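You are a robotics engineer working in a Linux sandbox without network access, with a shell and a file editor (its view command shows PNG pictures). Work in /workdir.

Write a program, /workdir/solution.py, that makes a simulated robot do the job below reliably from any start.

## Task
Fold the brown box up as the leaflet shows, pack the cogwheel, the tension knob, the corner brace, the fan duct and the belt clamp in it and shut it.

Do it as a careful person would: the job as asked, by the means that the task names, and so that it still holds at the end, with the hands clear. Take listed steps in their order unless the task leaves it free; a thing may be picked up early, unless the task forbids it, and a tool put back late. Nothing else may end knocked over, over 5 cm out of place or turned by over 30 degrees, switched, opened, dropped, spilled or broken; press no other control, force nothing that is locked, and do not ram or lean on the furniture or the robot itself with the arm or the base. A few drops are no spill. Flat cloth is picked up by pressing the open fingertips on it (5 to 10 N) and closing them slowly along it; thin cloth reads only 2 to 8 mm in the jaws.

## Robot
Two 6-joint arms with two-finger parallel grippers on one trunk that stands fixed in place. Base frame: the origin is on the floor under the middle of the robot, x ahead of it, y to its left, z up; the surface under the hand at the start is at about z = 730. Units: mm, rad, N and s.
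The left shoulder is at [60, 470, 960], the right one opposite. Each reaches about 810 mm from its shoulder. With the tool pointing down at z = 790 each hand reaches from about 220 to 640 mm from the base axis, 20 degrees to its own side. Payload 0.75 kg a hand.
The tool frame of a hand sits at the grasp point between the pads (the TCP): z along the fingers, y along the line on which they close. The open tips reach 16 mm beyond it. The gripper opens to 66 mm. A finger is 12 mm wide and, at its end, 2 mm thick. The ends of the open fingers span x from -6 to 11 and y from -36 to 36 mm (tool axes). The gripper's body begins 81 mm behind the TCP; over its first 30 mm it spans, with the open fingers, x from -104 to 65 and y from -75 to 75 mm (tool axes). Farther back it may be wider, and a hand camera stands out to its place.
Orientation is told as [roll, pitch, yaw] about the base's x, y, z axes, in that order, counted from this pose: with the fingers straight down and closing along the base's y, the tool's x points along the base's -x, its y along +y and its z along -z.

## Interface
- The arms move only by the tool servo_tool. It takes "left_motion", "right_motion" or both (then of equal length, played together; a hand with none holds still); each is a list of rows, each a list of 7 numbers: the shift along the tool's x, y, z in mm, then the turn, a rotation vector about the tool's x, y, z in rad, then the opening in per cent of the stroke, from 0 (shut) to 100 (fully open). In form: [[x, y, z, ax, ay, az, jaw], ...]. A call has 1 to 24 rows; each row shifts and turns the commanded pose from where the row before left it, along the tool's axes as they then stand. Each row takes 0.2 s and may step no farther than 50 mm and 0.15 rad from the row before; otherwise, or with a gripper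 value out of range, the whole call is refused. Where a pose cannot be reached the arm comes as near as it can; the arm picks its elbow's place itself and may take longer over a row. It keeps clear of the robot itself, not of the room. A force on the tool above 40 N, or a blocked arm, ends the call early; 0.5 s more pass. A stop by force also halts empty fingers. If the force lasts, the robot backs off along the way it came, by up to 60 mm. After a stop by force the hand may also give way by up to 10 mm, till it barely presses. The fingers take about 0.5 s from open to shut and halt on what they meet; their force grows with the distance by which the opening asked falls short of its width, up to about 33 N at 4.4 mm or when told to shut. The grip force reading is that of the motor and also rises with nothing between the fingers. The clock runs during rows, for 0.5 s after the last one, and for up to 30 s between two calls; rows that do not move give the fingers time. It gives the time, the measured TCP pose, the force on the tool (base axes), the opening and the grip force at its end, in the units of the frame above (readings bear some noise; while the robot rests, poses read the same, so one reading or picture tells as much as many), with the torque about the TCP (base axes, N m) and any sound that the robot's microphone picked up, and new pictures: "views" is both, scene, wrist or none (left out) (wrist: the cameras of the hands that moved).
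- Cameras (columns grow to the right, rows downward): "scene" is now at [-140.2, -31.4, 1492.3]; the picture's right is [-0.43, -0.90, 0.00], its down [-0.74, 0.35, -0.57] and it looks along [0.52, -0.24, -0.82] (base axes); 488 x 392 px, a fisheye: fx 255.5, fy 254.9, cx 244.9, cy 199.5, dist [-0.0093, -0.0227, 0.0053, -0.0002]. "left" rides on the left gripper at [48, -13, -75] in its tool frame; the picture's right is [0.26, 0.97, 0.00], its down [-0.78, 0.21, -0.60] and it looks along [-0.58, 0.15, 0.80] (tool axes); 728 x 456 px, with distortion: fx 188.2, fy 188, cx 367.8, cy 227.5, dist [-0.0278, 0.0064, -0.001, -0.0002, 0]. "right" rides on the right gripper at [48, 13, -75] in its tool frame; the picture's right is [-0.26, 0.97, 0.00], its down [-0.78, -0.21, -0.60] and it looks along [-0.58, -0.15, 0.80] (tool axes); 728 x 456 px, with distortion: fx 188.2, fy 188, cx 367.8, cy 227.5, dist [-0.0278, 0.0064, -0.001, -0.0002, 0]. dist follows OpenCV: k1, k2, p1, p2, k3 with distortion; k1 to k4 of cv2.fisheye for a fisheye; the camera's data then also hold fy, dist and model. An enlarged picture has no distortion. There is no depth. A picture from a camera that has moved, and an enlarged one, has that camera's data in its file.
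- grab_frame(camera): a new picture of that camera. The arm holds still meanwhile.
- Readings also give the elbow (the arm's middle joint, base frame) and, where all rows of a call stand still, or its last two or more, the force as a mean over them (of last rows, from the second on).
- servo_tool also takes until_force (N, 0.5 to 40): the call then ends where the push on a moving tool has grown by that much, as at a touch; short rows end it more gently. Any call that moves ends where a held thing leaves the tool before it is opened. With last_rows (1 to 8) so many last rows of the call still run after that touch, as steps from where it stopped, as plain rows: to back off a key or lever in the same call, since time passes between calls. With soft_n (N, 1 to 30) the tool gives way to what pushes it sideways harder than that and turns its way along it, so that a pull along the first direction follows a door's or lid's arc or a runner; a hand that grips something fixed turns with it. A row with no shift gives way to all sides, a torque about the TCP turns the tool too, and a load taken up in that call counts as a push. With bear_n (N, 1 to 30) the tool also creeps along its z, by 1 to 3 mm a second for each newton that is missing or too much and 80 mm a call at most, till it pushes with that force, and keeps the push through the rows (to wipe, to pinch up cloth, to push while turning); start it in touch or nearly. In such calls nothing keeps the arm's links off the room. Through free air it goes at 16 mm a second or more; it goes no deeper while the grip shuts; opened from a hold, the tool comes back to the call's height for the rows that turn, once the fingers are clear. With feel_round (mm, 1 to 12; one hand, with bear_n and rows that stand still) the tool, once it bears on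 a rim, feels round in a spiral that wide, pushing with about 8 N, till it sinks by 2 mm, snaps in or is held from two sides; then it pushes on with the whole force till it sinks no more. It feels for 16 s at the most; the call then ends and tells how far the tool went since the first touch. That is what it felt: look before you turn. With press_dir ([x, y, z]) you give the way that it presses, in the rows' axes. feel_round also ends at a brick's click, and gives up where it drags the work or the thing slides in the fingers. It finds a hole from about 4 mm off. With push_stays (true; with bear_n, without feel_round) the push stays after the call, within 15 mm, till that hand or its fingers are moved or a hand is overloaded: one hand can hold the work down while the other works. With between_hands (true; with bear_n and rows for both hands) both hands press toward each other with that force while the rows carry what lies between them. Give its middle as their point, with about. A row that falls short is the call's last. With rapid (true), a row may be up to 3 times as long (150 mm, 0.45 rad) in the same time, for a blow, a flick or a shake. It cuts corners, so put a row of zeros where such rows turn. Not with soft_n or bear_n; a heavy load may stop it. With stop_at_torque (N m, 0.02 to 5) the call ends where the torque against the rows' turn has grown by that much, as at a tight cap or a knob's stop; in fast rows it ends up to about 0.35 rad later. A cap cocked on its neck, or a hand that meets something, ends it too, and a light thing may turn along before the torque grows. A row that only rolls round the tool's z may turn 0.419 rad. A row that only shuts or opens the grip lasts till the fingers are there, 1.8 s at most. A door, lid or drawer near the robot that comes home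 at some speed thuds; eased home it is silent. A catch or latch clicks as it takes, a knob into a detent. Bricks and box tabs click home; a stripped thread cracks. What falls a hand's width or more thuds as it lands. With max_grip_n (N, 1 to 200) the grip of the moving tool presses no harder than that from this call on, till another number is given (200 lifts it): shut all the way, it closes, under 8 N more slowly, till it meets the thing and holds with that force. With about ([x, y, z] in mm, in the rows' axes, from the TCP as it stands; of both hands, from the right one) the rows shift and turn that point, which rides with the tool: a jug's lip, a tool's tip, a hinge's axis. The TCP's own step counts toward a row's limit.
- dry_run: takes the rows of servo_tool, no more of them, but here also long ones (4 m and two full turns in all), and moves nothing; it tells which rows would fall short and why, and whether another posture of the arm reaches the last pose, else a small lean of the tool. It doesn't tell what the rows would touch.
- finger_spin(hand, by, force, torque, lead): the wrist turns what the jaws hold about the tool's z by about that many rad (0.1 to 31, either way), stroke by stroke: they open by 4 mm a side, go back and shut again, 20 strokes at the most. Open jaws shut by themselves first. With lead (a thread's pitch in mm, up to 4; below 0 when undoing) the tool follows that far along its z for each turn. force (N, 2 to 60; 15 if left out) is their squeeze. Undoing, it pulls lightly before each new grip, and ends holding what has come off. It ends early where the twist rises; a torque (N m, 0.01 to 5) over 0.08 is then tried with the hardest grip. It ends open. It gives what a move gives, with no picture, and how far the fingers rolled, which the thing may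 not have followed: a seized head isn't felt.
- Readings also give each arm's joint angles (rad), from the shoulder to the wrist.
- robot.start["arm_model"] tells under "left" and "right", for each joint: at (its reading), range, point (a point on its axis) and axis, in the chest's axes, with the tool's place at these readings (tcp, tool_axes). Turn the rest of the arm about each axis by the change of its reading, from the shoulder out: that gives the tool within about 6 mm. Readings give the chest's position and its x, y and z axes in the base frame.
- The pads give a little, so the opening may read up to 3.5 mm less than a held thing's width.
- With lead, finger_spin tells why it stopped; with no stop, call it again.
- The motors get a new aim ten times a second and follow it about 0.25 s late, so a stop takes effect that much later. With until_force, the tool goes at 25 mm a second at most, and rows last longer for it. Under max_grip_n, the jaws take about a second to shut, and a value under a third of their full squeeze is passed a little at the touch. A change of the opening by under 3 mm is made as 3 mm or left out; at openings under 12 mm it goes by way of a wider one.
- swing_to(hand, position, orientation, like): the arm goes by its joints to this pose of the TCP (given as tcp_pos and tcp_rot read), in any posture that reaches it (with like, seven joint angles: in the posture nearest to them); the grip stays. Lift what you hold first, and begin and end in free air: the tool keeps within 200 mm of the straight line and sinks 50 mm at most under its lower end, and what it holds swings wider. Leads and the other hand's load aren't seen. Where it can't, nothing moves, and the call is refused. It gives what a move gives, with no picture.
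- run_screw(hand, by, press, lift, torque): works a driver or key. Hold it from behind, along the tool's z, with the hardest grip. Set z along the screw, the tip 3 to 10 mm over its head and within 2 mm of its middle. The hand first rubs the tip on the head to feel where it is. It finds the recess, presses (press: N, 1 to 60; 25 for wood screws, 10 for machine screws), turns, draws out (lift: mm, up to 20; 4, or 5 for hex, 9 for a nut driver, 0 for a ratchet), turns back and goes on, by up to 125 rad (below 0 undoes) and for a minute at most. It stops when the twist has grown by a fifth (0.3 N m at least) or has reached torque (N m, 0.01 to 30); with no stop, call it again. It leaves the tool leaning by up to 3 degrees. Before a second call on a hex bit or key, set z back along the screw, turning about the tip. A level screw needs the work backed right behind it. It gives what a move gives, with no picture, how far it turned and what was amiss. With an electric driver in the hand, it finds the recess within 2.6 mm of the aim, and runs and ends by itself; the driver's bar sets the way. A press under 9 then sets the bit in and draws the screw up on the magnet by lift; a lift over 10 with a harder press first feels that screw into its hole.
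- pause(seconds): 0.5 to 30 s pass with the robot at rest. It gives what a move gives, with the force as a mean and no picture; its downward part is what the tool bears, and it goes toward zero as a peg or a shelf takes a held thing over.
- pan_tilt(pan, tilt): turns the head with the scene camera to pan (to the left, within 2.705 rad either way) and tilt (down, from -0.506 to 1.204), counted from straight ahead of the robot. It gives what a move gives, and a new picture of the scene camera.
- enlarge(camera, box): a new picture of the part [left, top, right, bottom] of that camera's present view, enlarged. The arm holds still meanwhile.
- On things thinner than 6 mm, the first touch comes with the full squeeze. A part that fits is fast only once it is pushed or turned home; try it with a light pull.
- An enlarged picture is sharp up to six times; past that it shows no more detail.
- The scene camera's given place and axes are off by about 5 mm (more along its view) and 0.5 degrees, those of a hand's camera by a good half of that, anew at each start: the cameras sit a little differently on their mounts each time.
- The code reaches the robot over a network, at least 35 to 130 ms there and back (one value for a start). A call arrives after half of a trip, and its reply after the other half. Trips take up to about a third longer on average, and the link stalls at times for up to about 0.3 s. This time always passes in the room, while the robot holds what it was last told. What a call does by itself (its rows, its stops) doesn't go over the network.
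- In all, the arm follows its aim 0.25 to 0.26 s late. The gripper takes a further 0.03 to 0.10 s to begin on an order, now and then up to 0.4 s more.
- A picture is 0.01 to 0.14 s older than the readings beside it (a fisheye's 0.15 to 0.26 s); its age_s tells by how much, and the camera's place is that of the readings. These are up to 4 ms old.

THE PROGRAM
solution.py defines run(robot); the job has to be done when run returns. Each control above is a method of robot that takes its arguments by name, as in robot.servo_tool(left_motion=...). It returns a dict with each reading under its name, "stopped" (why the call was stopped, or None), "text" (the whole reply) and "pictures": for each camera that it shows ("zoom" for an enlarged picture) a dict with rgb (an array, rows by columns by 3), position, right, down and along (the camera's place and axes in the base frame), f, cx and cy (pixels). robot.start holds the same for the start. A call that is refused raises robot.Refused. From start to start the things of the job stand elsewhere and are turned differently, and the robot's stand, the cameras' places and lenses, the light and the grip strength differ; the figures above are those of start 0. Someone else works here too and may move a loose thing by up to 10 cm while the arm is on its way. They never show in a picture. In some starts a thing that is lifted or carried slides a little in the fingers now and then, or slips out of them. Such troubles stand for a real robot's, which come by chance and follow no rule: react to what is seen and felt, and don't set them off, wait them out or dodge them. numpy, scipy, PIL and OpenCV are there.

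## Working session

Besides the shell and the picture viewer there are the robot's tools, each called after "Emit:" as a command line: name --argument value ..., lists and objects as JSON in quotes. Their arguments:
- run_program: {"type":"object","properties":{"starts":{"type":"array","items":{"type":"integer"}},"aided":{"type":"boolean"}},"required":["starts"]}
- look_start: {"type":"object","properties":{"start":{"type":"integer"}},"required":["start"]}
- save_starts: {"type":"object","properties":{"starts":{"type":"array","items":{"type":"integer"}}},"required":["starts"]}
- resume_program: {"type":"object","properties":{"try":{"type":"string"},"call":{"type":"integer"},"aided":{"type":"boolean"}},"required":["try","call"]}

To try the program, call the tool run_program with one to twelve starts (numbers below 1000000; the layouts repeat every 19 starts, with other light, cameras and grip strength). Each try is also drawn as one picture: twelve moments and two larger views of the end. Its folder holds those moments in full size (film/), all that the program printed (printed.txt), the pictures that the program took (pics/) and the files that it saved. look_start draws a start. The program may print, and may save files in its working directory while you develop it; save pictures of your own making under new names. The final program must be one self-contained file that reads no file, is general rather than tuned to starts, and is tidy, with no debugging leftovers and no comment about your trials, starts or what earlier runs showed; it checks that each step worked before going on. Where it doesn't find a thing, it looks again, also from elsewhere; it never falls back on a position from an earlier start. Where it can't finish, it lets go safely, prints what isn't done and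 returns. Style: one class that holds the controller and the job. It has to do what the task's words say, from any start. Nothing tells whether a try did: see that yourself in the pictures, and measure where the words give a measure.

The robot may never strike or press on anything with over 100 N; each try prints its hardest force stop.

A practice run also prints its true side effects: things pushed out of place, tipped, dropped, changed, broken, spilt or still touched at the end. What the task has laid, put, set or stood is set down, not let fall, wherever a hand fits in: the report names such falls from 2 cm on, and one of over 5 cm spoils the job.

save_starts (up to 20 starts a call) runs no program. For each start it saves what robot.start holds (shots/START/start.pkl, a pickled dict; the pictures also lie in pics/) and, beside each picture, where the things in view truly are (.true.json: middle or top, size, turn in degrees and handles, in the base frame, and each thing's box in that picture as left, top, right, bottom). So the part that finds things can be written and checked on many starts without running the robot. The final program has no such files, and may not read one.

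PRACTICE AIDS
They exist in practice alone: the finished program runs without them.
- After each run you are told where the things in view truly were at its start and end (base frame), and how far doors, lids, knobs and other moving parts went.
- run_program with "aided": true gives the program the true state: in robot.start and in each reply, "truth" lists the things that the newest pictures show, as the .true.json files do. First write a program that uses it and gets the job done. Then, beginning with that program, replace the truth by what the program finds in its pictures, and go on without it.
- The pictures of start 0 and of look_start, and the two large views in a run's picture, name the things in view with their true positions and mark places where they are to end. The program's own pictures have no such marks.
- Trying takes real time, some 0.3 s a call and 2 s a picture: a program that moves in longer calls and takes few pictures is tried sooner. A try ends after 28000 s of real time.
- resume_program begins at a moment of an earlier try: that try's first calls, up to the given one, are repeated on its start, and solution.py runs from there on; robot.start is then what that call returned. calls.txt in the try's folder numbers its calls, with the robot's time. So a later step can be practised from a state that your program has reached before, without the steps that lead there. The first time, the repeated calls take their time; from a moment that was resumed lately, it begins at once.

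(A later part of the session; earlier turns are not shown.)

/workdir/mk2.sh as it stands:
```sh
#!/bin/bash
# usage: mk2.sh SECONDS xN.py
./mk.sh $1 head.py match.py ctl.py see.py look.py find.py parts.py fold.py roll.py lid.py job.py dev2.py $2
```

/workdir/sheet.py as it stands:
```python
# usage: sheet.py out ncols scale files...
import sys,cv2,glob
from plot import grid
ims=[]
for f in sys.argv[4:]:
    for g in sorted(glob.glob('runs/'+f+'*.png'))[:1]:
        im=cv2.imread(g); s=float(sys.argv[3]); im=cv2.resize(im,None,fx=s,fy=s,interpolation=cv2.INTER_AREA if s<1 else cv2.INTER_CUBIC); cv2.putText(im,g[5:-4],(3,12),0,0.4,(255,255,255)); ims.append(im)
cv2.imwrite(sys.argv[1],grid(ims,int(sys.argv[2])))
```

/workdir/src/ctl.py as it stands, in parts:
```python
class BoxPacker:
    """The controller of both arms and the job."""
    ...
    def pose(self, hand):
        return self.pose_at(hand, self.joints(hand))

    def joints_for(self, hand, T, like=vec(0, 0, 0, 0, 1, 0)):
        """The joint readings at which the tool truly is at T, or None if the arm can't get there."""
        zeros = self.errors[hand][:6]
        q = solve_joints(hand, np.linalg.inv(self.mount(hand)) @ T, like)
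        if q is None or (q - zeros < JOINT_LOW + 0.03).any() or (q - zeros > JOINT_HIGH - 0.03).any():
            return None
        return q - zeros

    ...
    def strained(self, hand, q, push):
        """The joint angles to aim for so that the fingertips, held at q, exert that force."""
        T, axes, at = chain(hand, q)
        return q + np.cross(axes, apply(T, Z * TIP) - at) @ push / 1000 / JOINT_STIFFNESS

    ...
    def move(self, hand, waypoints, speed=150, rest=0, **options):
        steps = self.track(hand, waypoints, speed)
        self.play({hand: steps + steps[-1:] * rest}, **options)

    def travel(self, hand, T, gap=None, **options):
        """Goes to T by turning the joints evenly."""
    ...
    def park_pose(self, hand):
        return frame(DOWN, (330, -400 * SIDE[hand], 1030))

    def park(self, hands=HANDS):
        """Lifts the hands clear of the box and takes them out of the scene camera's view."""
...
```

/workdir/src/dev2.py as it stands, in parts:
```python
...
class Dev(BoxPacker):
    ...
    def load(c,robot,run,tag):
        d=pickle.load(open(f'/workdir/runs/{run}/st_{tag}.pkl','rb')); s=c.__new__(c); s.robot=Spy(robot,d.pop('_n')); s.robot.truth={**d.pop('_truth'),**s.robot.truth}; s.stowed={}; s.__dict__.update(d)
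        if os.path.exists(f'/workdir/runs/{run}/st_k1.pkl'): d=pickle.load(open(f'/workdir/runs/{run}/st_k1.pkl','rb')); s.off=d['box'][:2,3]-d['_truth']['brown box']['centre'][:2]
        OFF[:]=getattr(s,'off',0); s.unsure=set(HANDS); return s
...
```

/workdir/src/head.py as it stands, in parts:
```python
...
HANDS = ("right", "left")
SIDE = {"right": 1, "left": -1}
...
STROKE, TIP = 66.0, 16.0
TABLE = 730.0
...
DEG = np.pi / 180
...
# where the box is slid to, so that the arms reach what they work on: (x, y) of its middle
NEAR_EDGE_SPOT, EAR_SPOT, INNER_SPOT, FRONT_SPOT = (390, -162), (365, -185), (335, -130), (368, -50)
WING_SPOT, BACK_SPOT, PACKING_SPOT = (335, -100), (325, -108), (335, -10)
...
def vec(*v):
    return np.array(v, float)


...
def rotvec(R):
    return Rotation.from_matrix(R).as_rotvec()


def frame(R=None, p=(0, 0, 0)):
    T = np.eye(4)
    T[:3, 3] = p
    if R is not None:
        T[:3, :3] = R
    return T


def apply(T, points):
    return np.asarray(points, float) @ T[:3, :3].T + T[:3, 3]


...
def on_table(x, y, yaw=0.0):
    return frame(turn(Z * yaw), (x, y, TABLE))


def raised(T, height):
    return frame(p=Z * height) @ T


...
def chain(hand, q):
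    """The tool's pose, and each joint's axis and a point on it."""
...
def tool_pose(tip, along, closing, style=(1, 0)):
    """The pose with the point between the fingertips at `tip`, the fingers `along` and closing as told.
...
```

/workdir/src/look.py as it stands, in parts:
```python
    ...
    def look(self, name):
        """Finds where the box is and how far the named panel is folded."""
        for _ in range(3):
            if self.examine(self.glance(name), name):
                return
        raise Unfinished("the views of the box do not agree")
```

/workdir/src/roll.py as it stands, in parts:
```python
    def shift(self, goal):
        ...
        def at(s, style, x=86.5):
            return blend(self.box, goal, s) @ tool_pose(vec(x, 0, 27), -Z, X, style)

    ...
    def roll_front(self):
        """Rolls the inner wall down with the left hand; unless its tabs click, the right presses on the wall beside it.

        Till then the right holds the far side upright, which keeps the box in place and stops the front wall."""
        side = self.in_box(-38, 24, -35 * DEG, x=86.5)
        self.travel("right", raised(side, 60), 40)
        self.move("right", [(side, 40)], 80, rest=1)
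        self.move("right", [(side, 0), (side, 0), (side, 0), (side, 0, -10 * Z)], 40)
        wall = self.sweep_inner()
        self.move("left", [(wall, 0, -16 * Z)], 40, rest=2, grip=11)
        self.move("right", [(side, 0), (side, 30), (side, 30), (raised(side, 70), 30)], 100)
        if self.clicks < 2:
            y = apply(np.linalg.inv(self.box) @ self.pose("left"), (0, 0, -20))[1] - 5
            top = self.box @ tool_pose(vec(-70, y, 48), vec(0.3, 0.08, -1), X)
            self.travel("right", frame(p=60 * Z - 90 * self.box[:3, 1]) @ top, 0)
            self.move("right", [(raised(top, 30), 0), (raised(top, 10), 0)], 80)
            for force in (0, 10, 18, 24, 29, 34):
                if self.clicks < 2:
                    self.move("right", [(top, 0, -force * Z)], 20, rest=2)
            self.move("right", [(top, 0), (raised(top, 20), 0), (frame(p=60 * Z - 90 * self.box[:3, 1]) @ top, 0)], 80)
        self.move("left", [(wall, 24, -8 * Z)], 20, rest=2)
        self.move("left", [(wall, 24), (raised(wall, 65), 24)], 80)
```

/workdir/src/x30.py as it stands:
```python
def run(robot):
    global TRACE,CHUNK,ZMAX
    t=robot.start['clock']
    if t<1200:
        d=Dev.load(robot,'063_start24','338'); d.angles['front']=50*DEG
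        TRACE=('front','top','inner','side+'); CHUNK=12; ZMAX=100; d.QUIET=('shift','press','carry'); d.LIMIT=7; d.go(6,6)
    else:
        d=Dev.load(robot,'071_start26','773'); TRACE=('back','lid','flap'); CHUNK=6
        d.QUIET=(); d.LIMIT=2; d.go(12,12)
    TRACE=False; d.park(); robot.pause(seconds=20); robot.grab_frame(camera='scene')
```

```bash
cd /workdir; cat > m3.py <<'E'
import pickle,numpy as np
src=''.join(open('src/'+f).read()+'\n' for f in 'head.py match.py ctl.py see.py look.py find.py parts.py fold.py roll.py lid.py job.py'.split())
exec(src)
np.set_printoptions(precision=1,suppress=True)
class R:
    start=pickle.load(open('shots/0/start.pkl','rb')); Refused=ValueError
    @staticmethod
    def pause(**k): return M.now
class Mock(BoxPacker):
    def joints(s,h): return s.aim[h] if hasattr(s,'aim') else super().joints(h)
    def swing(s,h,q): s.aim[h]=q; s.unsure.discard(h)
    def play(s,tracks,grip=200,**o):
        for i in range(max(map(len,tracks.values()))):
            for h,t in tracks.items(): s.aim[h],s.gap[h],s.push[h]=t[min(i,len(t)-1)]; s.now[h+'_width']=s.gap[h]
            P={h:chain(h,s.strained(h,s.aim[h],s.push[h]))[0] for h in HANDS}
            H={h:apply(P[h],DENSE[h]) for h in HANDS}
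            d=cKDTree(H['left']).query(H['right'])[0].min(); s.near=min(s.near,(d,s.n))
            for h in tracks:
                s.elbow[h]=min(s.elbow[h],s.aim[h][2]); s.plate=min(s.plate,(np.maximum(H[h][:,0]-182,H[h][:,2]-833).min(),s.n)); s.low=min(s.low,(H[h][:len(B0),2].min()-TABLE,s.n))
        s.n+=1
def grid(xs,ys,zs): return np.array(list(product(np.linspace(*xs,5),np.linspace(*ys,9),np.linspace(*zs,4))))
B0=np.r_[grid((-35,27),(-78,78),(-72,-105)),grid((-107,-35),(-22,22),(-88,-130)),grid((-35,35),(-35,35),(-105,-200))]
DENSE={h:np.r_[B0,grid((27,65),(13*SIDE[h]-15,13*SIDE[h]+15),(-70,-105)),grid((-8,12),(-10,10),(16,-10)),grid((-25,25),(-25,25),(-30,-70))] for h in HANDS}
def test(name,spot,angles,offs=((0,0),(15,15),(-15,-15),(15,-15),(-15,15))):
  global M
  for dx,dy in offs:
    M=b=Mock(R); b.now=dict(R.start); b.near=b.plate=b.low=(999,0); b.n=0; b.elbow=dict.fromkeys(HANDS,9)
    b.box=on_table(spot[0]+dx,spot[1]+dy); b.angles.update({k:v*DEG for k,v in angles.items()}); b.park(); b.near=b.plate=b.low=(999,0); b.n=0
    try: getattr(b,name)(); r='ok'
    except Stopped as e: r=str(e)
    print(name,dx,dy,r,'n',b.n,'near',np.round(b.near),'plate',np.round(b.plate),'low',np.round(b.low),{k:round(float(v),2) for k,v in b.elbow.items()})
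if __name__=='__main__':
    test('roll_front',FRONT_SPOT,dict(front=50,top=3,inner=17)); test('raise_back',BACK_SPOT,{}); test('close_lid',PACKING_SPOT,dict(back=35,lid=5))
E
timeout 500 python3 m3.py
```

```text
roll_front 0 0 ok n 28 near [12. 22.] plate [-5. 24.] low [33.  2.] {'right': 1.23, 'left': 0.83}
roll_front 15 15 ok n 28 near [12. 22.] plate [ 9. 24.] low [31.  2.] {'right': 1.21, 'left': 0.85}
roll_front -15 -15 the right arm does not reach n 19 near [24. 17.] plate [14. 18.] low [34.  2.] {'right': 1.23, 'left': 0.84}
roll_front 15 -15 ok n 28 near [13. 25.] plate [ 9. 24.] low [33.  2.] {'right': 1.23, 'left': 0.55}
roll_front -15 15 ok n 28 near [11. 22.] plate [-18.  24.] low [33.  2.] {'right': 1.23, 'left': 1.03}
raise_back 0 0 ok n 8 near [20.  5.] plate [11.  2.] low [25.  2.] {'right': 0.96, 'left': 1.05}
raise_back 15 15 ok n 8 near [20.  5.] plate [25.  2.] low [26.  2.] {'right': 0.74, 'left': 1.1}
raise_back -15 -15 ok n 8 near [19.  5.] plate [-3.  2.] low [23.  2.] {'right': 1.13, 'left': 0.98}
raise_back 15 -15 ok n 8 near [19.  5.] plate [26.  2.] low [21.  2.] {'right': 0.97, 'left': 0.87}
raise_back -15 15 ok n 8 near [21.  5.] plate [-4.  2.] low [28.  2.] {'right': 0.93, 'left': 1.19}
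close_lid 0 0 ok n 13 near [40. 10.] plate [64.  2.] low [21.  5.] {'right': 1.23, 'left': 1.52}
close_lid 15 15 ok n 13 near [40. 10.] plate [78.  2.] low [21.  5.] {'right': 1.23, 'left': 1.52}
close_lid -15 -15 ok n 13 near [40. 10.] plate [49.  2.] low [21.  5.] {'right': 1.23, 'left': 1.52}
close_lid 15 -15 ok n 13 near [40. 10.] plate [78.  2.] low [21.  5.] {'right': 1.23, 'left': 1.52}
close_lid -15 15 ok n 13 near [40. 10.] plate [49.  2.] low [21.  5.] {'right': 1.23, 'left': 1.52}
```

```bash
cd /workdir; cat > m4.py <<'E'
import re
t=open('m3.py').read().replace("if __name__=='__main__':","if 0:")
for xl,xr,tl,sp in ((57,-62,0.47,(372,-45)),(57,-68,0.42,(380,-35)),(57,-58,0.58,(378,-38))):
    g={}; exec(t.replace("exec(src)",f"exec(src.replace('-55 * Y','-{xl} * Y').replace('vec(-70, y, 48), vec(0.3,','vec({xr}, y, 48), vec({tl},'))"),g)
    print(xl,xr,tl,sp); g['test']('roll_front',sp,dict(front=50,top=3,inner=17),offs=((0,0),(-10,-10),(10,-10),(-10,10)))
E
timeout 500 python3 m4.py
```

```text
57 -62 0.47 (372, -45)
roll_front 0 0 the right arm does not reach n 17 near [36. 16.] plate [162.   3.] low [32.  2.] {'right': 1.23, 'left': 0.87}
roll_front -10 -10 the right arm does not reach n 17 near [36. 16.] plate [158.   3.] low [33.  2.] {'right': 1.23, 'left': 0.85}
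roll_front 10 -10 the right arm does not reach n 17 near [36. 16.] plate [164.   0.] low [32.  2.] {'right': 1.23, 'left': 0.71}
roll_front -10 10 the right arm does not reach n 17 near [36. 16.] plate [155.   3.] low [32.  2.] {'right': 1.23, 'left': 1.0}
57 -68 0.42 (380, -35)
roll_front 0 0 the right arm does not reach n 17 near [35. 16.] plate [165.   3.] low [32.  2.] {'right': 1.23, 'left': 0.89}
roll_front -10 -10 the right arm does not reach n 17 near [36. 16.] plate [160.   3.] low [32.  2.] {'right': 1.23, 'left': 0.88}
roll_front 10 -10 the right arm does not reach n 17 near [36. 16.] plate [165.   3.] low [31.  2.] {'right': 1.23, 'left': 0.74}
roll_front -10 10 the right arm does not reach n 17 near [35. 16.] plate [161.   3.] low [32.  2.] {'right': 1.23, 'left': 1.02}
57 -58 0.58 (378, -38)
roll_front 0 0 the right arm does not reach n 17 near [36. 16.] plate [164.   3.] low [32.  2.] {'right': 1.23, 'left': 0.88}
roll_front -10 -10 the right arm does not reach n 18 near [ 4. 17.] plate [37. 17.] low [33.  2.] {'right': 1.23, 'left': 0.87}
roll_front 10 -10 the right arm does not reach n 17 near [36. 16.] plate [165.   3.] low [32.  2.] {'right': 1.23, 'left': 0.73}
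roll_front -10 10 the right arm does not reach n 18 near [ 4. 17.] plate [37. 17.] low [32.  2.] {'right': 1.23, 'left': 1.01}
```

```bash
cd /workdir; python3 - <<'E'
s=open('src/roll.py').read()
s=s.replace("(0, 0, -20))[1] - 5\n","(0, 0, -20))[1] + 1.5\n").replace("vec(0.3, 0.08, -1), X)","vec(0.3, 0, -1), X, (-1, 0))")
open('src/roll.py','w').write(s)
E
sed -i "s/for xl,xr,tl,sp in .*/for xl,xr,tl,sp in ((57,-62,0.47,(372,-45)),(57,-68,0.42,(380,-35)),(57,-60,0.55,(378,-38))):/" m4.py; timeout 500 python3 m4.py
```

```text
57 -62 0.47 (372, -45)
roll_front 0 0 ok n 28 near [ 6. 17.] plate [-7. 24.] low [32.  2.] {'right': 1.2, 'left': 0.83}
roll_front -10 -10 ok n 28 near [ 5. 17.] plate [-17.  24.] low [33.  2.] {'right': 1.23, 'left': 0.82}
roll_front 10 -10 ok n 28 near [ 7. 17.] plate [ 2. 24.] low [32.  2.] {'right': 1.23, 'left': 0.66}
roll_front -10 10 ok n 28 near [ 4. 17.] plate [-17.  24.] low [31. 24.] {'right': 1.16, 'left': 0.97}
57 -68 0.42 (380, -35)
roll_front 0 0 ok n 28 near [ 6. 17.] plate [-2. 24.] low [32.  2.] {'right': 1.11, 'left': 0.86}
roll_front -10 -10 ok n 28 near [ 5. 17.] plate [-11.  24.] low [32.  2.] {'right': 1.2, 'left': 0.85}
roll_front 10 -10 ok n 28 near [ 8. 17.] plate [ 8. 24.] low [31.  2.] {'right': 1.16, 'left': 0.69}
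roll_front -10 10 ok n 28 near [ 5. 17.] plate [-11.  24.] low [32.  2.] {'right': 1.06, 'left': 0.99}
57 -60 0.55 (378, -38)
roll_front 0 0 ok n 28 near [ 4. 17.] plate [-5. 24.] low [24. 24.] {'right': 1.17, 'left': 0.85}
roll_front -10 -10 ok n 28 near [ 4. 17.] plate [-14.  24.] low [26. 24.] {'right': 1.23, 'left': 0.84}
roll_front 10 -10 ok n 28 near [ 5. 17.] plate [ 5. 24.] low [25. 24.] {'right': 1.21, 'left': 0.68}
roll_front -10 10 ok n 28 near [ 3. 17.] plate [-14.  24.] low [22. 24.] {'right': 1.12, 'left': 0.98}
```

```bash
cd /workdir; python3 - <<'E'
s=open('src/roll.py').read()
a=s.index("            y = apply(np.linalg.inv(self.box) @ self.pose(\"left\")"); b=s.index("        self.move(\"left\", [(wall, 24, -8 * Z)]")
s=s[:a]+'''            y = apply(np.linalg.inv(self.box) @ self.pose("left"), (0, 0, -20))[1] - 2
            top = self.box @ tool_pose(vec(-58, y, 49), -Z, Y, (1, -25 * DEG))
            aside = frame(p=70 * Z - 110 * self.box[:3, 1]) @ top
            self.travel("right", aside, 0)
            self.move("right", [(raised(top, 35), 0), (raised(top, 10), 0)], 80)
            for force in (0, 10, 18, 24, 29, 34):
                if self.clicks < 2:
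                    self.move("right", [(top, 0, -force * Z)], 20, rest=2)
            self.move("right", [(top, 0), (raised(top, 25), 0), (aside, 0)], 80)
'''+s[b:]
s=s.replace("-55 * Y","-57 * Y")
open('src/roll.py','w').write(s)
E
cat > m4.py <<'E'
t=open('m3.py').read().replace("if __name__=='__main__':","if 0:")
for xr,tl,sp in ((-58,25,(368,-50)),(-62,20,(368,-50)),(-50,30,(368,-50))):
    g={}; exec(t.replace("exec(src)",f"exec(src.replace('vec(-58, y, 49), -Z, Y, (1, -25','vec({xr}, y, 49), -Z, Y, (1, -{tl}'))"),g)
    print(xr,tl,sp); g['test']('roll_front',sp,dict(front=50,top=3,inner=17),offs=((0,0),(-10,-10),(10,-10),(-10,10)))
print(g['tool_pose'](g['vec'](-58,76,49),-g['Z'],g['Y'],(1,-25*g['DEG'])).round(2))
E
timeout 500 python3 m4.py
```

```text
-58 25 (368, -50)
roll_front 0 0 ok n 28 near [15. 24.] plate [ 6. 24.] low [33.  2.] {'right': 1.23, 'left': 0.82}
roll_front -10 -10 ok n 28 near [18. 24.] plate [-4. 24.] low [34.  2.] {'right': 1.23, 'left': 0.8}
roll_front 10 -10 ok n 28 near [17. 24.] plate [16. 24.] low [33.  2.] {'right': 1.23, 'left': 0.64}
roll_front -10 10 ok n 28 near [12. 24.] plate [-4. 24.] low [33.  2.] {'right': 1.21, 'left': 0.96}
-62 20 (368, -50)
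roll_front 0 0 ok n 28 near [ 9. 24.] plate [10. 24.] low [33.  2.] {'right': 1.22, 'left': 0.82}
roll_front -10 -10 ok n 28 near [12. 24.] plate [ 1. 24.] low [34.  2.] {'right': 1.23, 'left': 0.8}
roll_front 10 -10 ok n 28 near [11. 24.] plate [20. 24.] low [33.  2.] {'right': 1.23, 'left': 0.64}
roll_front -10 10 ok n 28 near [ 7. 24.] plate [ 1. 24.] low [33.  2.] {'right': 1.18, 'left': 0.96}
-50 30 (368, -50)
roll_front 0 0 ok n 28 near [18. 24.] plate [ 6. 24.] low [33.  2.] {'right': 1.23, 'left': 0.82}
roll_front -10 -10 ok n 28 near [22. 24.] plate [-3. 24.] low [34.  2.] {'right': 1.23, 'left': 0.8}
roll_front 10 -10 ok n 28 near [21. 24.] plate [16. 24.] low [33.  2.] {'right': 1.23, 'left': 0.64}
roll_front -10 10 ok n 28 near [16. 24.] plate [-3. 24.] low [33.  2.] {'right': 1.23, 'left': 0.96}
[[ -0.9   0.    0.4 -64.8]
 [  0.    1.    0.   76. ]
 [ -0.4   0.   -0.9  66. ]
 [  0.    0.    0.    1. ]]
```

```bash
cd /workdir; sed -i 's/vec(-58, y, 49), -Z, Y, (1, -25 \* DEG)/vec(-50, y, 49), -Z, Y, (1, -30 * DEG)/' src/roll.py; sed -i 's/(335, -130), (368, -50)/(335, -130), (374, -44)/' src/head.py; ./mk2.sh 2400 x30.py
```

```text
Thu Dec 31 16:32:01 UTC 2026
```

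Emit:
resume_program --try "063_start24" --call 338 --aided true

```text
start 24: the program ran to its end; ended at 1333 s after 217 calls; force stops 0; side effects: none; picture: runs/072_start24/film.png
truly, at the start (base frame, mm): brown box middle [335.0, -94.0, 731.0], turned 172.0 degrees; cogwheel middle [511.0, 274.0, 738.0], turned -123.0 degrees; brown box inside top [335.0, -95.0, 733.0], turned 172.0 degrees; tension knob middle [527.0, 43.0, 738.0], turned 127.0 degrees; corner brace middle [401.0, 141.0, 739.0], turned -25.0 degrees; fan duct middle [302.0, 245.0, 738.0], turned 179.0 degrees; belt clamp middle [587.0, 135.0, 738.0], turned -148.0 degrees; bed arm middle [482.0, 424.0, 744.0], turned -88.0 degrees; bed spacer middle [390.0, 375.0, 738.0], turned -90.0 degrees; bed spacer middle [390.0, 425.0, 738.0], turned -90.0 degrees; bed spacer middle [390.0, 475.0, 738.0], turned -90.0 degrees; top bearing middle [325.0, 360.0, 735.0], turned -90.0 degrees; bed plate middle [315.0, 445.0, 734.0], turned -94.0 degrees; lift leaflet middle [689.0, 540.0, 863.0], turned -90.0 degrees; hand knob middle [265.0, 360.0, 739.0], turned -90.0 degrees; brown box right side middle [227.0, -77.0, 731.0], turned to -0.0 degrees (shut 90.0, open 0.0)
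truly, at the end (base frame, mm): brown box middle [375.0, -53.0, 732.0], turned 180.0 degrees; cogwheel middle [511.0, 274.0, 738.0], turned -123.0 degrees; brown box inside top [375.0, -55.0, 733.0], turned 180.0 degrees; tension knob middle [527.0, 43.0, 738.0], turned 127.0 degrees; corner brace middle [401.0, 141.0, 739.0], turned -25.0 degrees; fan duct middle [302.0, 245.0, 738.0], turned 179.0 degrees; belt clamp middle [587.0, 135.0, 738.0], turned -148.0 degrees; top bearing middle [325.0, 360.0, 735.0], turned -90.0 degrees; bed spacer middle [390.0, 375.0, 738.0], turned -90.0 degrees; bed spacer middle [390.0, 425.0, 738.0], turned -90.0 degrees; bed plate middle [315.0, 445.0, 734.0], turned -94.0 degrees; hand knob middle [265.0, 360.0, 739.0], turned -90.0 degrees; bed spacer middle [390.0, 475.0, 738.0], turned -90.0 degrees; brown box lid flap middle [374.0, -351.0, 732.0], turned to 0.5 degrees (shut 90.0, open 0.0); bed arm middle [482.0, 424.0, 744.0], turned -88.0 degrees; brown box right lid wing middle [275.0, -259.0, 732.0], turned to 0.2 degrees (shut 90.0, open 0.0)
truly, parts that move: brown box right side turns from 90 (shut) to 0 (open) degrees: -0 at the start, -0 to 142.8 on the way, 85.4 at the end; brown box lid flap turns from 90 (shut) to 0 (open) degrees: 0 at the start, 0 to 0.5 on the way, 0.5 at the end; brown box lid turns from 90 (shut) to 0 (open) degrees: -0 at the start, -0.4 to 0.2 on the way, -0 at the end; brown box left lid wing turns from 90 (shut) to 0 (open) degrees: 0 at the start, 0 to 0.2 on the way, 0.2 at the end; brown box front wall turns from 90 (shut) to 0 (open) degrees: -0 at the start, -0.1 to 90.8 on the way, 52.4 at the end; brown box wall top turns from 90 (shut) to 0 (open) degrees: -0 at the start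, -0 to 60.6 on the way, 25.7 at the end; brown box left side turns from 90 (shut) to 0 (open) degrees: 0 at the start, 0 to 141.7 on the way, 84.7 at the end; brown box back wall turns from 90 (shut) to 0 (open) degrees: -0 at the start, -1.8 to 0.6 on the way, -0 at the end
```

Emit:
resume_program --try "071_start26" --call 773 --aided true

```text
start 26: the program ran to its end; ended at 2041 s after 50 calls; force stops 1, the hardest at 40 N; side effects: none; picture: runs/073_start26/film.png
truly, at the start (base frame, mm): brown box middle [438.0, -230.0, 731.0], turned 175.0 degrees; cogwheel middle [310.0, 88.0, 738.0], turned -22.0 degrees; brown box inside top [438.0, -232.0, 733.0], turned 175.0 degrees; tension knob middle [624.0, 105.0, 738.0], turned 96.0 degrees; corner brace middle [415.0, 3.0, 739.0], turned -96.0 degrees; fan duct middle [494.0, 56.0, 738.0], turned -9.0 degrees; belt clamp middle [431.0, 88.0, 738.0], turned 29.0 degrees; brown box back wall middle [429.0, -334.0, 731.0], turned to -0.0 degrees (shut 90.0, open 0.0); brown box left side middle [547.0, -240.0, 731.0], turned to 0.0 degrees (shut 90.0, open 0.0); brown box front wall middle [447.0, -126.0, 731.0], turned to -0.0 degrees (shut 90.0, open 0.0); brown box right side middle [329.0, -221.0, 731.0], turned to -0.0 degrees (shut 90.0, open 0.0); brown box left back ear middle [537.0, -343.0, 731.0], turned to 0.0 degrees (shut 90.0, open 0.0); top bearing middle [375.0, 260.0, 735.0], turned -90.0 degrees; hand knob middle [315.0, 260.0, 739.0], turned -90.0 degrees; brown box wall top middle [449.0, -100.0, 731.0], turned to -0.0 degrees (shut 90.0, open 0.0); bed spacer middle [440.0, 275.0, 738.0], turned -90.0 degrees
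truly, at the end (base frame, mm): brown box middle [332.0, -7.0, 731.0], turned 179.0 degrees; cogwheel middle [330.0, -9.0, 741.0], turned -61.0 degrees; brown box inside top [332.0, -8.0, 733.0], turned 179.0 degrees; tension knob middle [378.0, 20.0, 741.0], turned -156.0 degrees; corner brace middle [379.0, -41.0, 742.0], turned -90.0 degrees; fan duct middle [284.0, -39.0, 741.0], turned -2.0 degrees; belt clamp middle [282.0, 19.0, 741.0], turned 1.0 degrees; brown box lid flap middle [330.0, -157.0, 919.0], turned to 71.0 degrees (shut 90.0, open 0.0); bed plate middle [365.0, 345.0, 734.0], turned -94.0 degrees; top bridge middle [320.0, 510.0, 738.0], turned -88.0 degrees; bed spacer middle [440.0, 375.0, 738.0], turned -90.0 degrees; brown box lid middle [330.0, -145.0, 836.0], turned to 24.8 degrees (shut 90.0, open 0.0); bed spacer middle [440.0, 325.0, 738.0], turned -90.0 degrees; hand knob middle [315.0, 260.0, 739.0], turned -90.0 degrees; top bearing middle [375.0, 260.0, 735.0], turned -90.0 degrees; brown box right lid wing middle [249.0, -129.0, 844.0], turned to 94.2 degrees (shut 90.0, open 0.0)
truly, parts that move: brown box back wall turns from 90 (shut) to 0 (open) degrees: -0 at the start, -1.3 to 90.7 on the way, 45.6 at the end; brown box left side turns from 90 (shut) to 0 (open) degrees: 0 at the start, 0 to 145.5 on the way, 89.7 at the end; brown box front wall turns from 90 (shut) to 0 (open) degrees: -0 at the start, -0.1 to 91.6 on the way, 89.4 at the end; brown box right side turns from 90 (shut) to 0 (open) degrees: -0 at the start, -0 to 143.1 on the way, 89.7 at the end; brown box left back ear turns from 90 (shut) to 0 (open) degrees: 0 at the start, -21.8 to 154.4 on the way, 92.4 at the end; brown box wall top turns from 90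 (shut) to 0 (open) degrees: -0 at the start, -0 to 96.5 on the way, 93.3 at the end; brown box right lid wing turns from 90 (shut) to 0 (open) degrees: 0 at the start, 0 to 157.5 on the way, 94.2 at the end; brown box right back ear turns from 90 (shut) to 0 (open) degrees: 0 at the start, -14.8 to 154.1 on the way, 92.2 at the end
```

```bash
cd /workdir
./lg 072 | cut -c1-260 | head -70; ./lg 073 | cut -c1-200 | head -50
```

```text
##### 072_start24 
== 6 the front wall (call 338) > 342 shift (372,-47,0.3) [50,4,11]true[47,2,20] > 355 roll_front
358r -38,25 w40 F-7,5 (372,-47,0.0) 47,2,20,85
359r -38,25 w2 F3,10  47,2,20,90
361l 154,41|142,49 w14 F6,4  47,2,20,90
362l 93,67|79,76 w17 F10,3  87,4,21,90
363l 86,67|65,78 w24 F12,2  91,8,29,90
364l 86,67|64,79 w25 F-2,5  91,9,29,90
365l 88,65|66,77 w25 F-4,5  90,8,29,90
366l 93,55|64,68 w32 F10,6 (371,-47,0.0) 91,14,39,90
367l 96,48|60,62 w38 F9,9  91,16,54,90
368l 95,49|60,62 w38 F10,7  91,16,54,90
369l 98,38|58,50 w41 F9,7  91,18,84,90
370l 97,39|58,50 w41 F12,6  91,17,84,90
371l 95,40|56,51 w41 F14,5  91,16,82,90
372l 91,39|51,48 w41 F14,7  91,17,89,90
373l 91,34|47,42 w44 F14,8  91,16,97,90
374l 91,31|48,39 w44 F-10,6  91,16,101,90
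375l 93,28|49,36 w44 F-14,4  90,16,106,90
376l 85,24|47,29 w39 F10,8  90,18,112,90
377l 88,21|49,26 w39 F-11,5  90,18,115,90
378l 90,18|51,23 w39 F-14,5  90,20,118,90 !! 379 (left hand): the held thing left the tool; the commanded pose is now the measured one
379l 84,18|55,20 w29 F-8,2 (370,-45,-1.0) 90,25,120,90 STOP roll_front wall = self.sweep_inner() (373,-52,-0.6) [50,27,59]true[52,10,70] > 392 roll_front
395r -37,25 w40 F-6,5 (371,-52,-1.0) 52,10,70,85
396r -37,25 w2 F5,10  52,10,70,90
398l 132,45|112,55 w23 F7,3  52,10,70,90
399l 94,44|55,56 w41 F12,3  84,12,84,90
400l 99,35|59,45 w42 F13,4  80,15,104,90
401l 96,35|56,45 w42 F13,3  78,15,103,90
402l 94,37|53,46 w42 F15,4  78,14,100,90
403l 92,36|51,45 w42 F15,2  78,14,101,90
404l 90,34|49,42 w42 F15,4  79,15,104,90
405l 90,34|49,42 w42 F-10,2  79,15,105,90
406l 91,31|49,39 w42 F-15,1  80,15,107,90
407l 91,32|50,39 w42 F14,4  80,15,107,90
408l 91,31|50,38 w42 F-3,7  80,15,108,90
409l 91,28|50,35 w42 F-4,6  81,16,112,90
410l 92,23|51,29 w42 F13,5  84,16,117,90
411l 90,21|52,25 w38 F13,5  85,17,120,90
412l 88,18|54,21 w34 F11,4  88,18,125,90
413l 87,17|57,19 w31 F13,5  89,18,130,90
414l 82,15|74,15 w9 F13,9  91,52,125,91
415l 83,14|75,14 w9 F-13,15  91,59,121,91 :: 418 ['right hand out of reach, approached as far as the arm can: row 7 (row 7: the arm would meet the other arm; short by 13.0 mm and 0.0 rad)']
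418r 50,97|50,97 w0 F-15,1  90,60,119,91 STOP roll_front self.move("right", [(raised(top, 35), 0), (raised(top, 10),  out of reach (377,-34,-0.3) [54,72,30]true[52,33,75] > 431 roll_front
434r -34,29 w40 F-2,4 (377,-35,-1.0) 52,33,75,85
435r -35,29 w2 F6,11 (378,-34,-1.0) 52,33,75,90
437l 129,38|99,51 w32 F8,3  52,33,75,91
438l 90,46|51,56 w40 F14,10  82,34,75,91
439l 96,45|53,54 w44 F15,17  73,34,75,91
440l 91,46|49,55 w43 F0,27  79,34,75,91
441l 92,46|49,55 w43 F-4,21  79,34,75,91
442l 92,46|50,55 w43 F14,24  77,34,75,91
443l 97,34|55,42 w43 F-3,10  72,36,88,91
444l 96,30|53,38 w43 F9,13  76,32,95,91
445l 93,21|50,28 w44 F10,7  83,33,101,91
446l 93,21|50,28 w43 F4,2  82,34,101,91
447l 94,24|51,31 w43 F11,2  81,35,96,91
448l 90,26|50,31 w40 F12,6  81,35,97,91
449l 90,22|50,27 w40 F11,4  83,36,100,91
450l 90,18|53,22 w37 F12,4 (377,-34,-1.0) 85,38,105,91
451l 88,17|55,19 w33 F12,4 (377,-33,-2.0) 86,39,107,91
452l 88,16|58,18 w30 F10,3  87,41,110,91
453l 83,15|75,15 w8 F9,5 (378,-35,-1.0) 91,58,122,91
454l 84,14|75,14 w9 F5,14 (377,-35,-1.0) 91,60,120,91 :: 457 ['right hand out of reach, approached as far as the arm can: row 7 (row 7: the arm would meet the other arm; short by 14.0 mm and 0.0 rad)']
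457r 46,95|46,95 w0 F-16,1 (377,-34,-1.0) 90,60,119,91 STOP roll_front self.move("right", [(raised(top, 35), 0), (raised(top, 10),  out of reach > 466 shift (370,-42,-0.3) [54,72,30]true[52,33,75] > 478 roll_front
481r -36,26 w40 F-6,5 (370,-43,-1.0) 52,33,75,85
482r -36,26 w2 F3,10  52,33,75,90
484l 132,40|103,53 w32 F7,4  52,33,75,90
485l 91,46|52,56 w41 F14,9  80,34,75,90
486l 97,45|54,53 w44 F16,16  71,34,75,90
##### 073_start26 
== 12 shutting the lid (call 773) (339,-12,-0.5) [35,0]true[30,5] > 778 close_lid
785r -299,13 w50 F-1,5 (340,-11,0.0) 31,5,71
786r -255,12 w50 F-2,5  31,5,71
787r -202,11 w50 F-4,5  39,6,71
788r -158,12 w50 F-6,6  49,8,71
789r -125,43 w50 F-2,-8  62,11,71
790r -87,61 w50 F-7,4  89,10,71
791r -87,61 w50 F-7,5  89,10,71
792r -87,61 w50 F-7,3 (339,-11,0.0) 90,10,71
793r -78,109 w50 F-1,-6  90,10,71
794r -38,101 w50 F-8,4  91,40,71
795l 78,47 w50 F2,11 (339,-10,0.0) 91,40,71
796r -28,94 w50 F-10,4 (332,-7,2.0) 91,50,71
796l 76,47 w21 F3,12  91,50,71
797r -26,91 w50 F-14,10 (336,8,0.0) 91,51,75
797l 63,47 w40 F3,0  91,51,75
798r -30,94 w50 F-19,18 (344,27,-1.0) 91,47,93
798l 48,45 w40 F9,-2  91,47,93 !! 799 (right hand):  40 N
799r -31,95 w50 F-5,2 (351,39,-3.0) 89,49,96
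799l 42,44 w20 F5,1  89,49,96 STOP close_lid self.play({"right": steps, "left": sliding}) ?? locate 806 q 0.82 moved 50 (351,37,-3.0) (353,38,-3.5) [44,30]true[78,36] > 811 shift
813r -1,27 w50 F2,4 (352,38,-3.0) 47,25,71
814r -2,25 w2 F14,6 (354,38,-4.0) 47,25,71
815r -3,25 w2 F14,-0 (332,-5,-1.0) 69,25,71
816r -2,89 w30 F-1,-6 (332,-6,-1.0) 46,25,71 ?? locate 818 q 0.79 moved 2 (334,-8,-0.9) (332,-6,-1.3) [42,30]true[46,25] FAILED Unfinished('limit') ['told:try: f()', 'shut:self.attempt(self.close_lid)
```

```bash
cd /workdir; ls runs/073_start26 runs/073_start26/pics runs/073_start26/film | head -120 | tr '\n' ' '; grep -n "" runs/073_start26/calls.txt | sed -n 790,802p | cut -c1-150
```

```text
runs/073_start26: calls.txt film film.png log.txt p0776_S_lid.pkl p0776_S_lid.png p0778_W_lid.pkl p0778_W_lid.png p0806_S_lid.pkl p0806_S_lid.png p0808_W_lid.pkl p0808_W_lid.png p0810_S_lid.pkl p0810_S_lid.png p0818_S_lid.pkl p0818_S_lid.png p0820_W_lid.pkl p0820_W_lid.png pics printed.txt solution.py st_778.pkl st_811.pkl st_820.pkl st_k12.pkl  runs/073_start26/film: 00_0s.png 01_82s.png 02_243s.png 03_475s.png 04_930s.png 05_1290s.png 06_1942s.png 07_1952s.png 08_1958s.png 09_1965s.png 10_2002s.png 11_2041s.png  runs/073_start26/pics: 839_zoom.json 839_zoom.png 842_zoom.json 842_zoom.png 844_zoom.json 844_zoom.png 851_scene.json 851_scene.png 852_scene.json 852_scene.png 853_scene.json 853_scene.png 854_scene.json 854_scene.png 855_scene.json 855_scene.png 856_scene.json 856_scene.png 857_scene.json 857_scene.png 858_scene.json 858_scene.png 859_scene.json 859_scene.png 860_scene.json 860_scene.png 861_scene.json 861_scene.png 862_scene.json 862_scene.png 863_scene.json 863_scene.png 864_scene.json 864_scene.png 865_scene.json 865_scene.png 872_zoom.json 872_zoom.png 874_zoom.json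 874_zoom.png 876_zoom.json 876_zoom.png 877_zoom.json 877_zoom.png 879_scene.json 879_scene.png 880_scene.json 880_scene.png 881_scene.json 881_scene.png 882_scene.json 882_scene.png 884_zoom.json 884_zoom.png 886_zoom.json 886_zoom.png 889_scene.json 889_scene.png 790:790 1950.4 s servo_tool
791:791 1951.9 s servo_tool
792:792 1953.7 s servo_tool
793:793 1955.5 s servo_tool
794:794 1957.6 s servo_tool
795:795 1958.4 s servo_tool
796:796 1960.2 s servo_tool
797:797 1962.6 s servo_tool
798:798 1964.8 s servo_tool
799:799 1967.0 s servo_tool
800:800 1968.6 s servo_tool
801:801 1970.1 s servo_tool
802:802 1970.9 s swing_to
```

View /workdir/runs/073_start26/film.png

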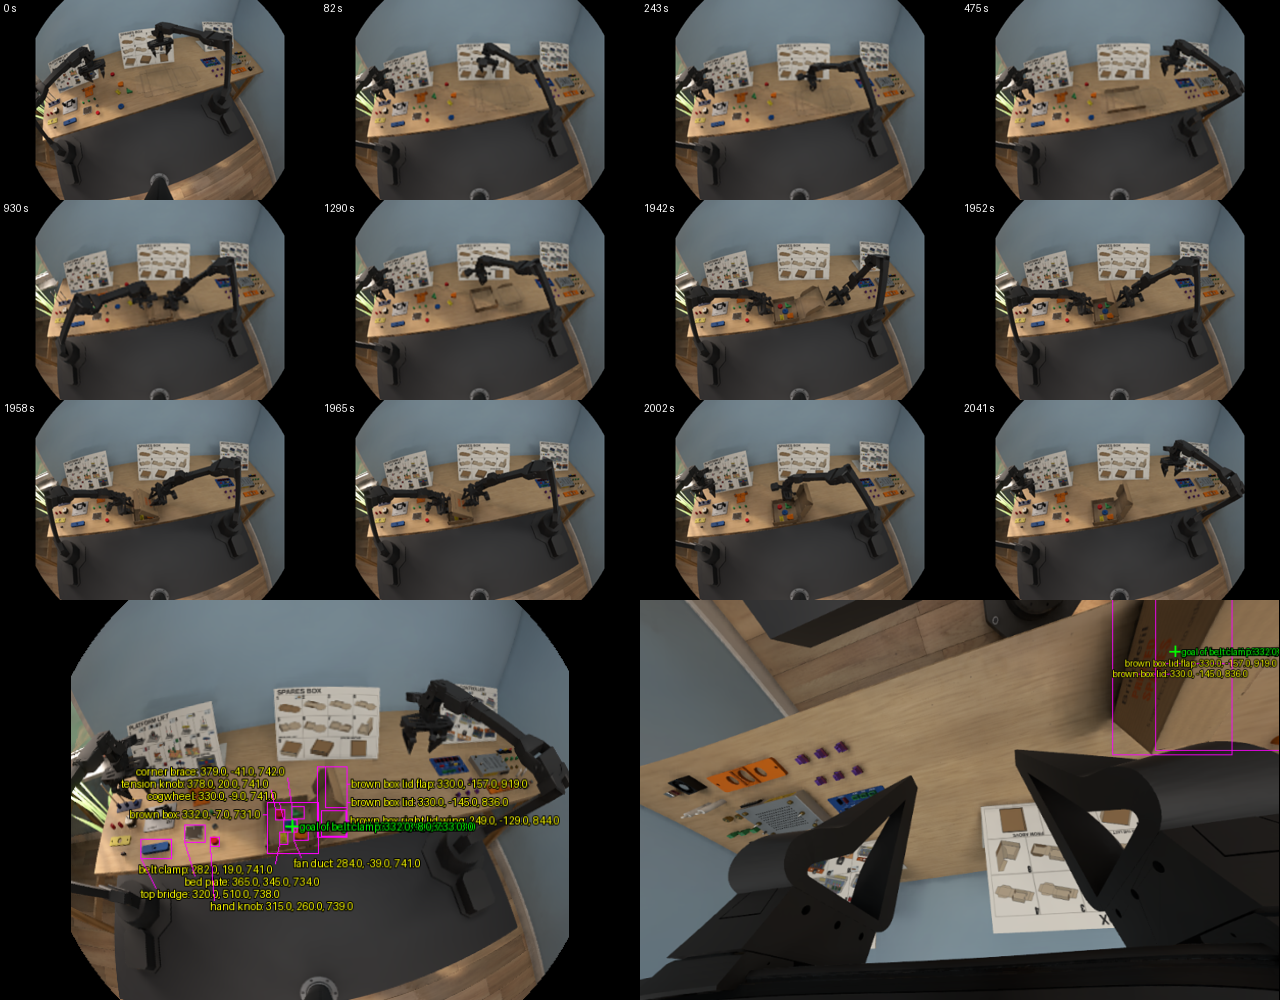

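```bash
cd /workdir; python3 - <<'E'
import cv2,numpy as np
ims=[]
for n in (860,862,863,864):
    im=cv2.imread(f'runs/073_start26/pics/{n}_scene.png')[150:290,130:310]; ims.append(cv2.resize(np.uint8(255*(im/255.)**0.6),None,fx=3.5,fy=3.5,interpolation=cv2.INTER_CUBIC))
cv2.imwrite('v/a.png',np.vstack([np.hstack(ims[:2]),np.hstack(ims[2:])]))
E
```

```text
(no output)
```

View /workdir/v/a.png

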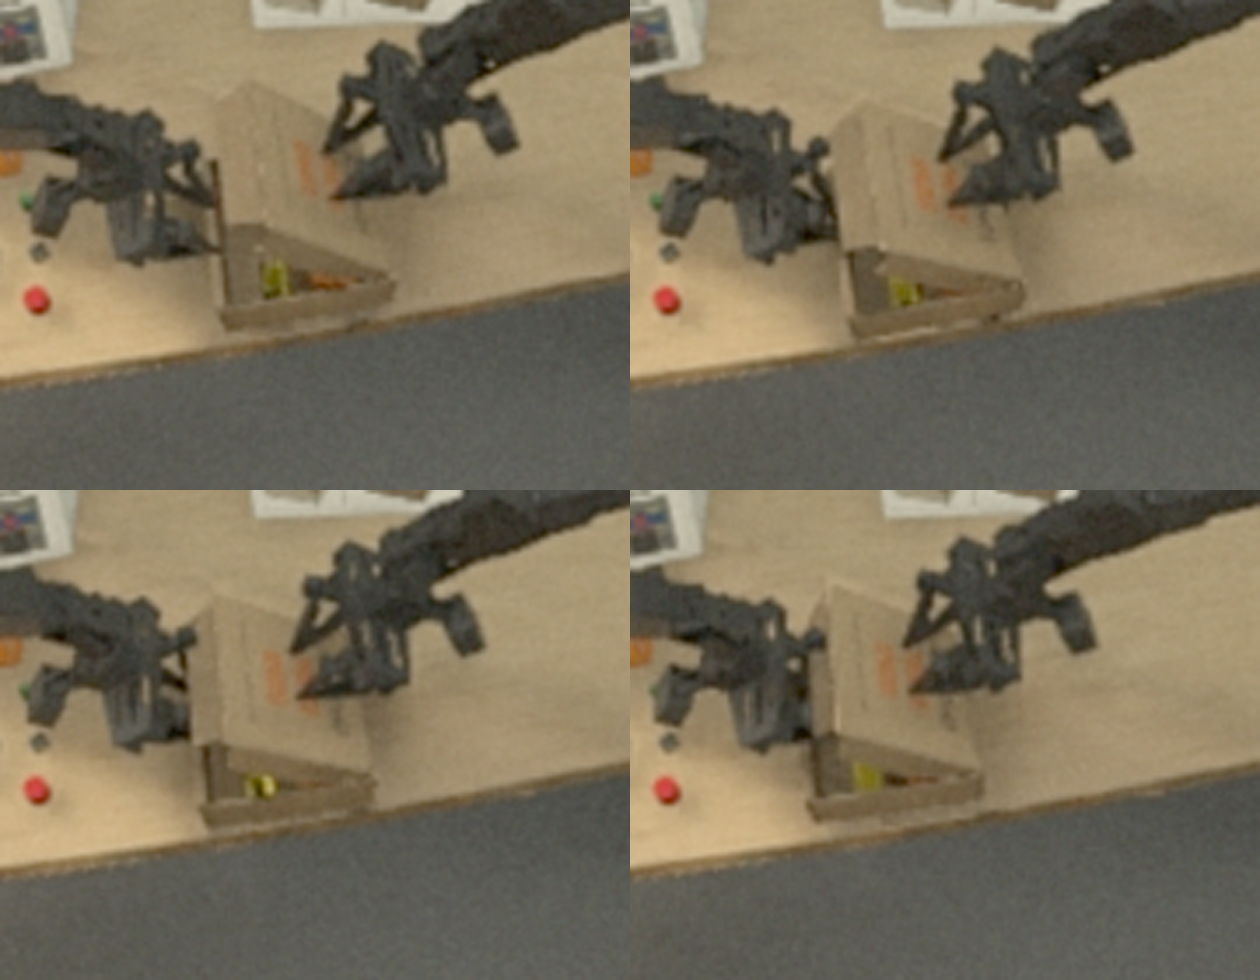

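```bash
cd /workdir; python3 - <<'E'
import pickle
for f in ('p0776_S_lid','p0778_W_lid','p0806_S_lid','p0808_W_lid','p0820_W_lid'):
    d=pickle.load(open(f'runs/073_start26/{f}.pkl','rb')); print(f,{k[10:]:round(d['truth'][k]['now'],1) for k in d['fresh'] if 'now' in d['truth'][k]})
print({k[10:]:round(v['now'],1) for k,v in d['truth'].items() if 'now' in v})
E
python3 sheet.py v/a.png 2 0.8 073_start26/p0778_W 073_start26/p0808_W
```

```text
p0776_S_lid {'lid flap': 70.6, 'lid': 4.8, 'right lid wing': 94.3, 'left lid wing': 89.3}
p0778_W_lid {'wall top': 93.3, 'inner wall': 85.8, 'front wall': 89.4, 'left front ear': 89.6, 'left side': 89.9, 'right front ear': 89.6, 'right side': 89.6, 'left back ear': 91.8, 'right back ear': 91.4}
p0806_S_lid {'lid flap': 71.1}
p0808_W_lid {'wall top': 93.3, 'front wall': 89.4, 'inner wall': 85.8, 'left front ear': 89.6, 'right front ear': 89.6, 'left side': 89.9, 'right side': 89.7}
p0820_W_lid {'wall top': 93.3, 'inner wall': 85.8, 'front wall': 89.4, 'left front ear': 89.6, 'left side': 89.7, 'right front ear': 89.6, 'right side': 89.7, 'left lid wing': 89.3, 'left back ear': 92.4}
{'back wall': 45.6, 'left side': 89.7, 'front wall': 89.4, 'right side': 89.7, 'left back ear': 92.4, 'wall top': 93.3, 'right lid wing': 94.2, 'right back ear': 92.2, 'lid': 24.8, 'right front ear': 89.6, 'inner wall': 85.8, 'left front ear': 89.6, 'left lid wing': 89.3, 'lid flap': 71.0}
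```

View /workdir/v/a.png

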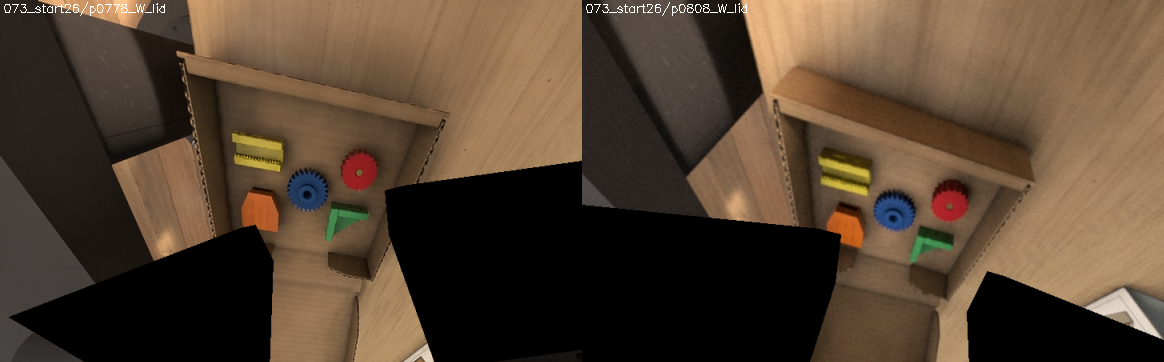

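```bash
cd /workdir
./lg 069 | cut -c1-120 | head -34
cat > src/x31.py <<'E'
import re
def run(robot):
    d=BoxPacker(robot); d.box=on_table(*FRONT_SPOT)
    for h in HANDS: d.swing(h,d.joints_for(h,d.park_pose(h)))
    def scan(tag,R,z,y=76):
        out=''; last=d.sent['right']; rows=[]; xs=list(range(-140,-19,10))
        for x in xs:
            T=d.box@frame(R,vec(x,y,z)-R[:,2]*TIP); S=np.linalg.inv(last)@T; last=T
            rows.append([*S[:3,3].tolist(),*rotvec(S[:3,:3]).tolist(),0.0])
        t=robot.dry_run(right_motion=rows)['text']; 
        if tag.startswith('A30 '): print(t[:900])
        bad=re.findall(r'rows? (\d+)[^;]*?(other arm|body|joint|reach)',t); print(tag,[(xs[int(n)-1],w) for n,w in bad][:14])
    def ori(along,closing,flip): return tool_pose(vec(0,0,0),along,closing,(flip,0))[:3,:3]
    for ltilt in (0,12):
        L=d.box@tool_pose(vec(57,78,37),vec(-np.sin(ltilt*DEG),0,-np.cos(ltilt*DEG)),Y,(-1,0))
        print('left x',L[:3,0].round(1),'tilt',ltilt); d.swing('left',d.joints_for('left',L))
        for tag,t,lean,cl,flip in (('A30',30,0,Y,1),('A45',45,0,Y,1),('A30b',30,15,Y,1),('B0',0,0,Y,-1),('B15',15,0,Y,-1),('B25',25,0,Y,-1),('B15b',15,20,Y,-1),('C15',15,0,X,-1),('C30',30,0,X,-1),('D',10,30,X,1)):
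            R=ori(vec(np.tan(t*DEG),np.tan(lean*DEG),-1),cl,flip); T=d.box@frame(R,vec(-140,20,150)); q=d.joints_for('right',T)
            if q is None: print(tag,'no ik'); continue
            try: d.swing('right',q)
            except robot.Refused as e: print(tag,e); continue
            for z in (74,54): scan(f'{tag} z{z}',R,z)
        d.swing('right',d.joints_for('right',d.park_pose('right')))
E
./mk2.sh 900 x31.py
```

```text
##### 069_start24 
== 6 the front wall (call 338) > 342 shift (336,-104,0.4) [51,4,13]true[48,2,20] > 353 with_floor_held roll_front
360l 145,36|134,44 w14 F7,5 (335,-103,0.0) 48,2,20
361l 90,61|78,68 w14 F12,2  89,3,20
362l 85,64|67,71 w19 F16,2  91,10,28
363l 85,63|67,70 w19 F-4,5  91,10,30
364l 87,59|70,66 w19 F-7,4  91,10,32
365l 94,58|71,64 w24 F13,8  91,11,32
366l 92,57|70,63 w23 F15,8  92,13,34
367l 91,55|65,60 w27 F8,10  92,25,41
368l 94,51|64,52 w30 F10,12  90,48,46
369l 93,49|64,50 w30 F12,10  90,52,46
370l 92,50|63,51 w30 F14,9  90,53,46
371l 93,49|61,49 w32 F4,12  91,56,46
372l 92,38|55,38 w38 F4,8  91,65,57
373l 93,36|56,36 w38 F-14,6  90,72,57
374l 93,36|56,36 w38 F-10,4  90,73,57
375l 89,27|54,27 w35 F16,6  87,84,54
376l 88,27|53,27 w35 F5,2  87,84,53
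377l 88,27|53,27 w35 F-11,2  87,84,52
378l 85,15|54,15 w31 F2,6  88,91,60
379l 86,14|54,14 w31 F-6,5  88,91,60
380l 86,14|54,14 w31 F0,5  88,92,60
381l 82,13|74,13 w8 F-9,8 (335,-104,0.0) 90,71,109 :: 382 ['heard: click, click']
382l 82,11|74,11 w9 F7,30  90,80,101
383l 82,5|73,5 w9 F-8,21  90,80,100
384l 82,3|73,3 w9 F0,23  90,80,100
385l 82,3|73,3 w9 F-12,24  90,80,100
386l 93,3|71,3 w22 F1,16  89,80,99
387l 90,70|67,70 w24 F2,-7  89,80,99
388r -41,72 w7 F-2,-6  89,80,99 (337,-104,-0.0) [90,87,91]true[89,80,99] > 397 press (337,-104,-0.0) [90,90,88] END cpu 
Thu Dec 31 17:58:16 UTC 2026
```

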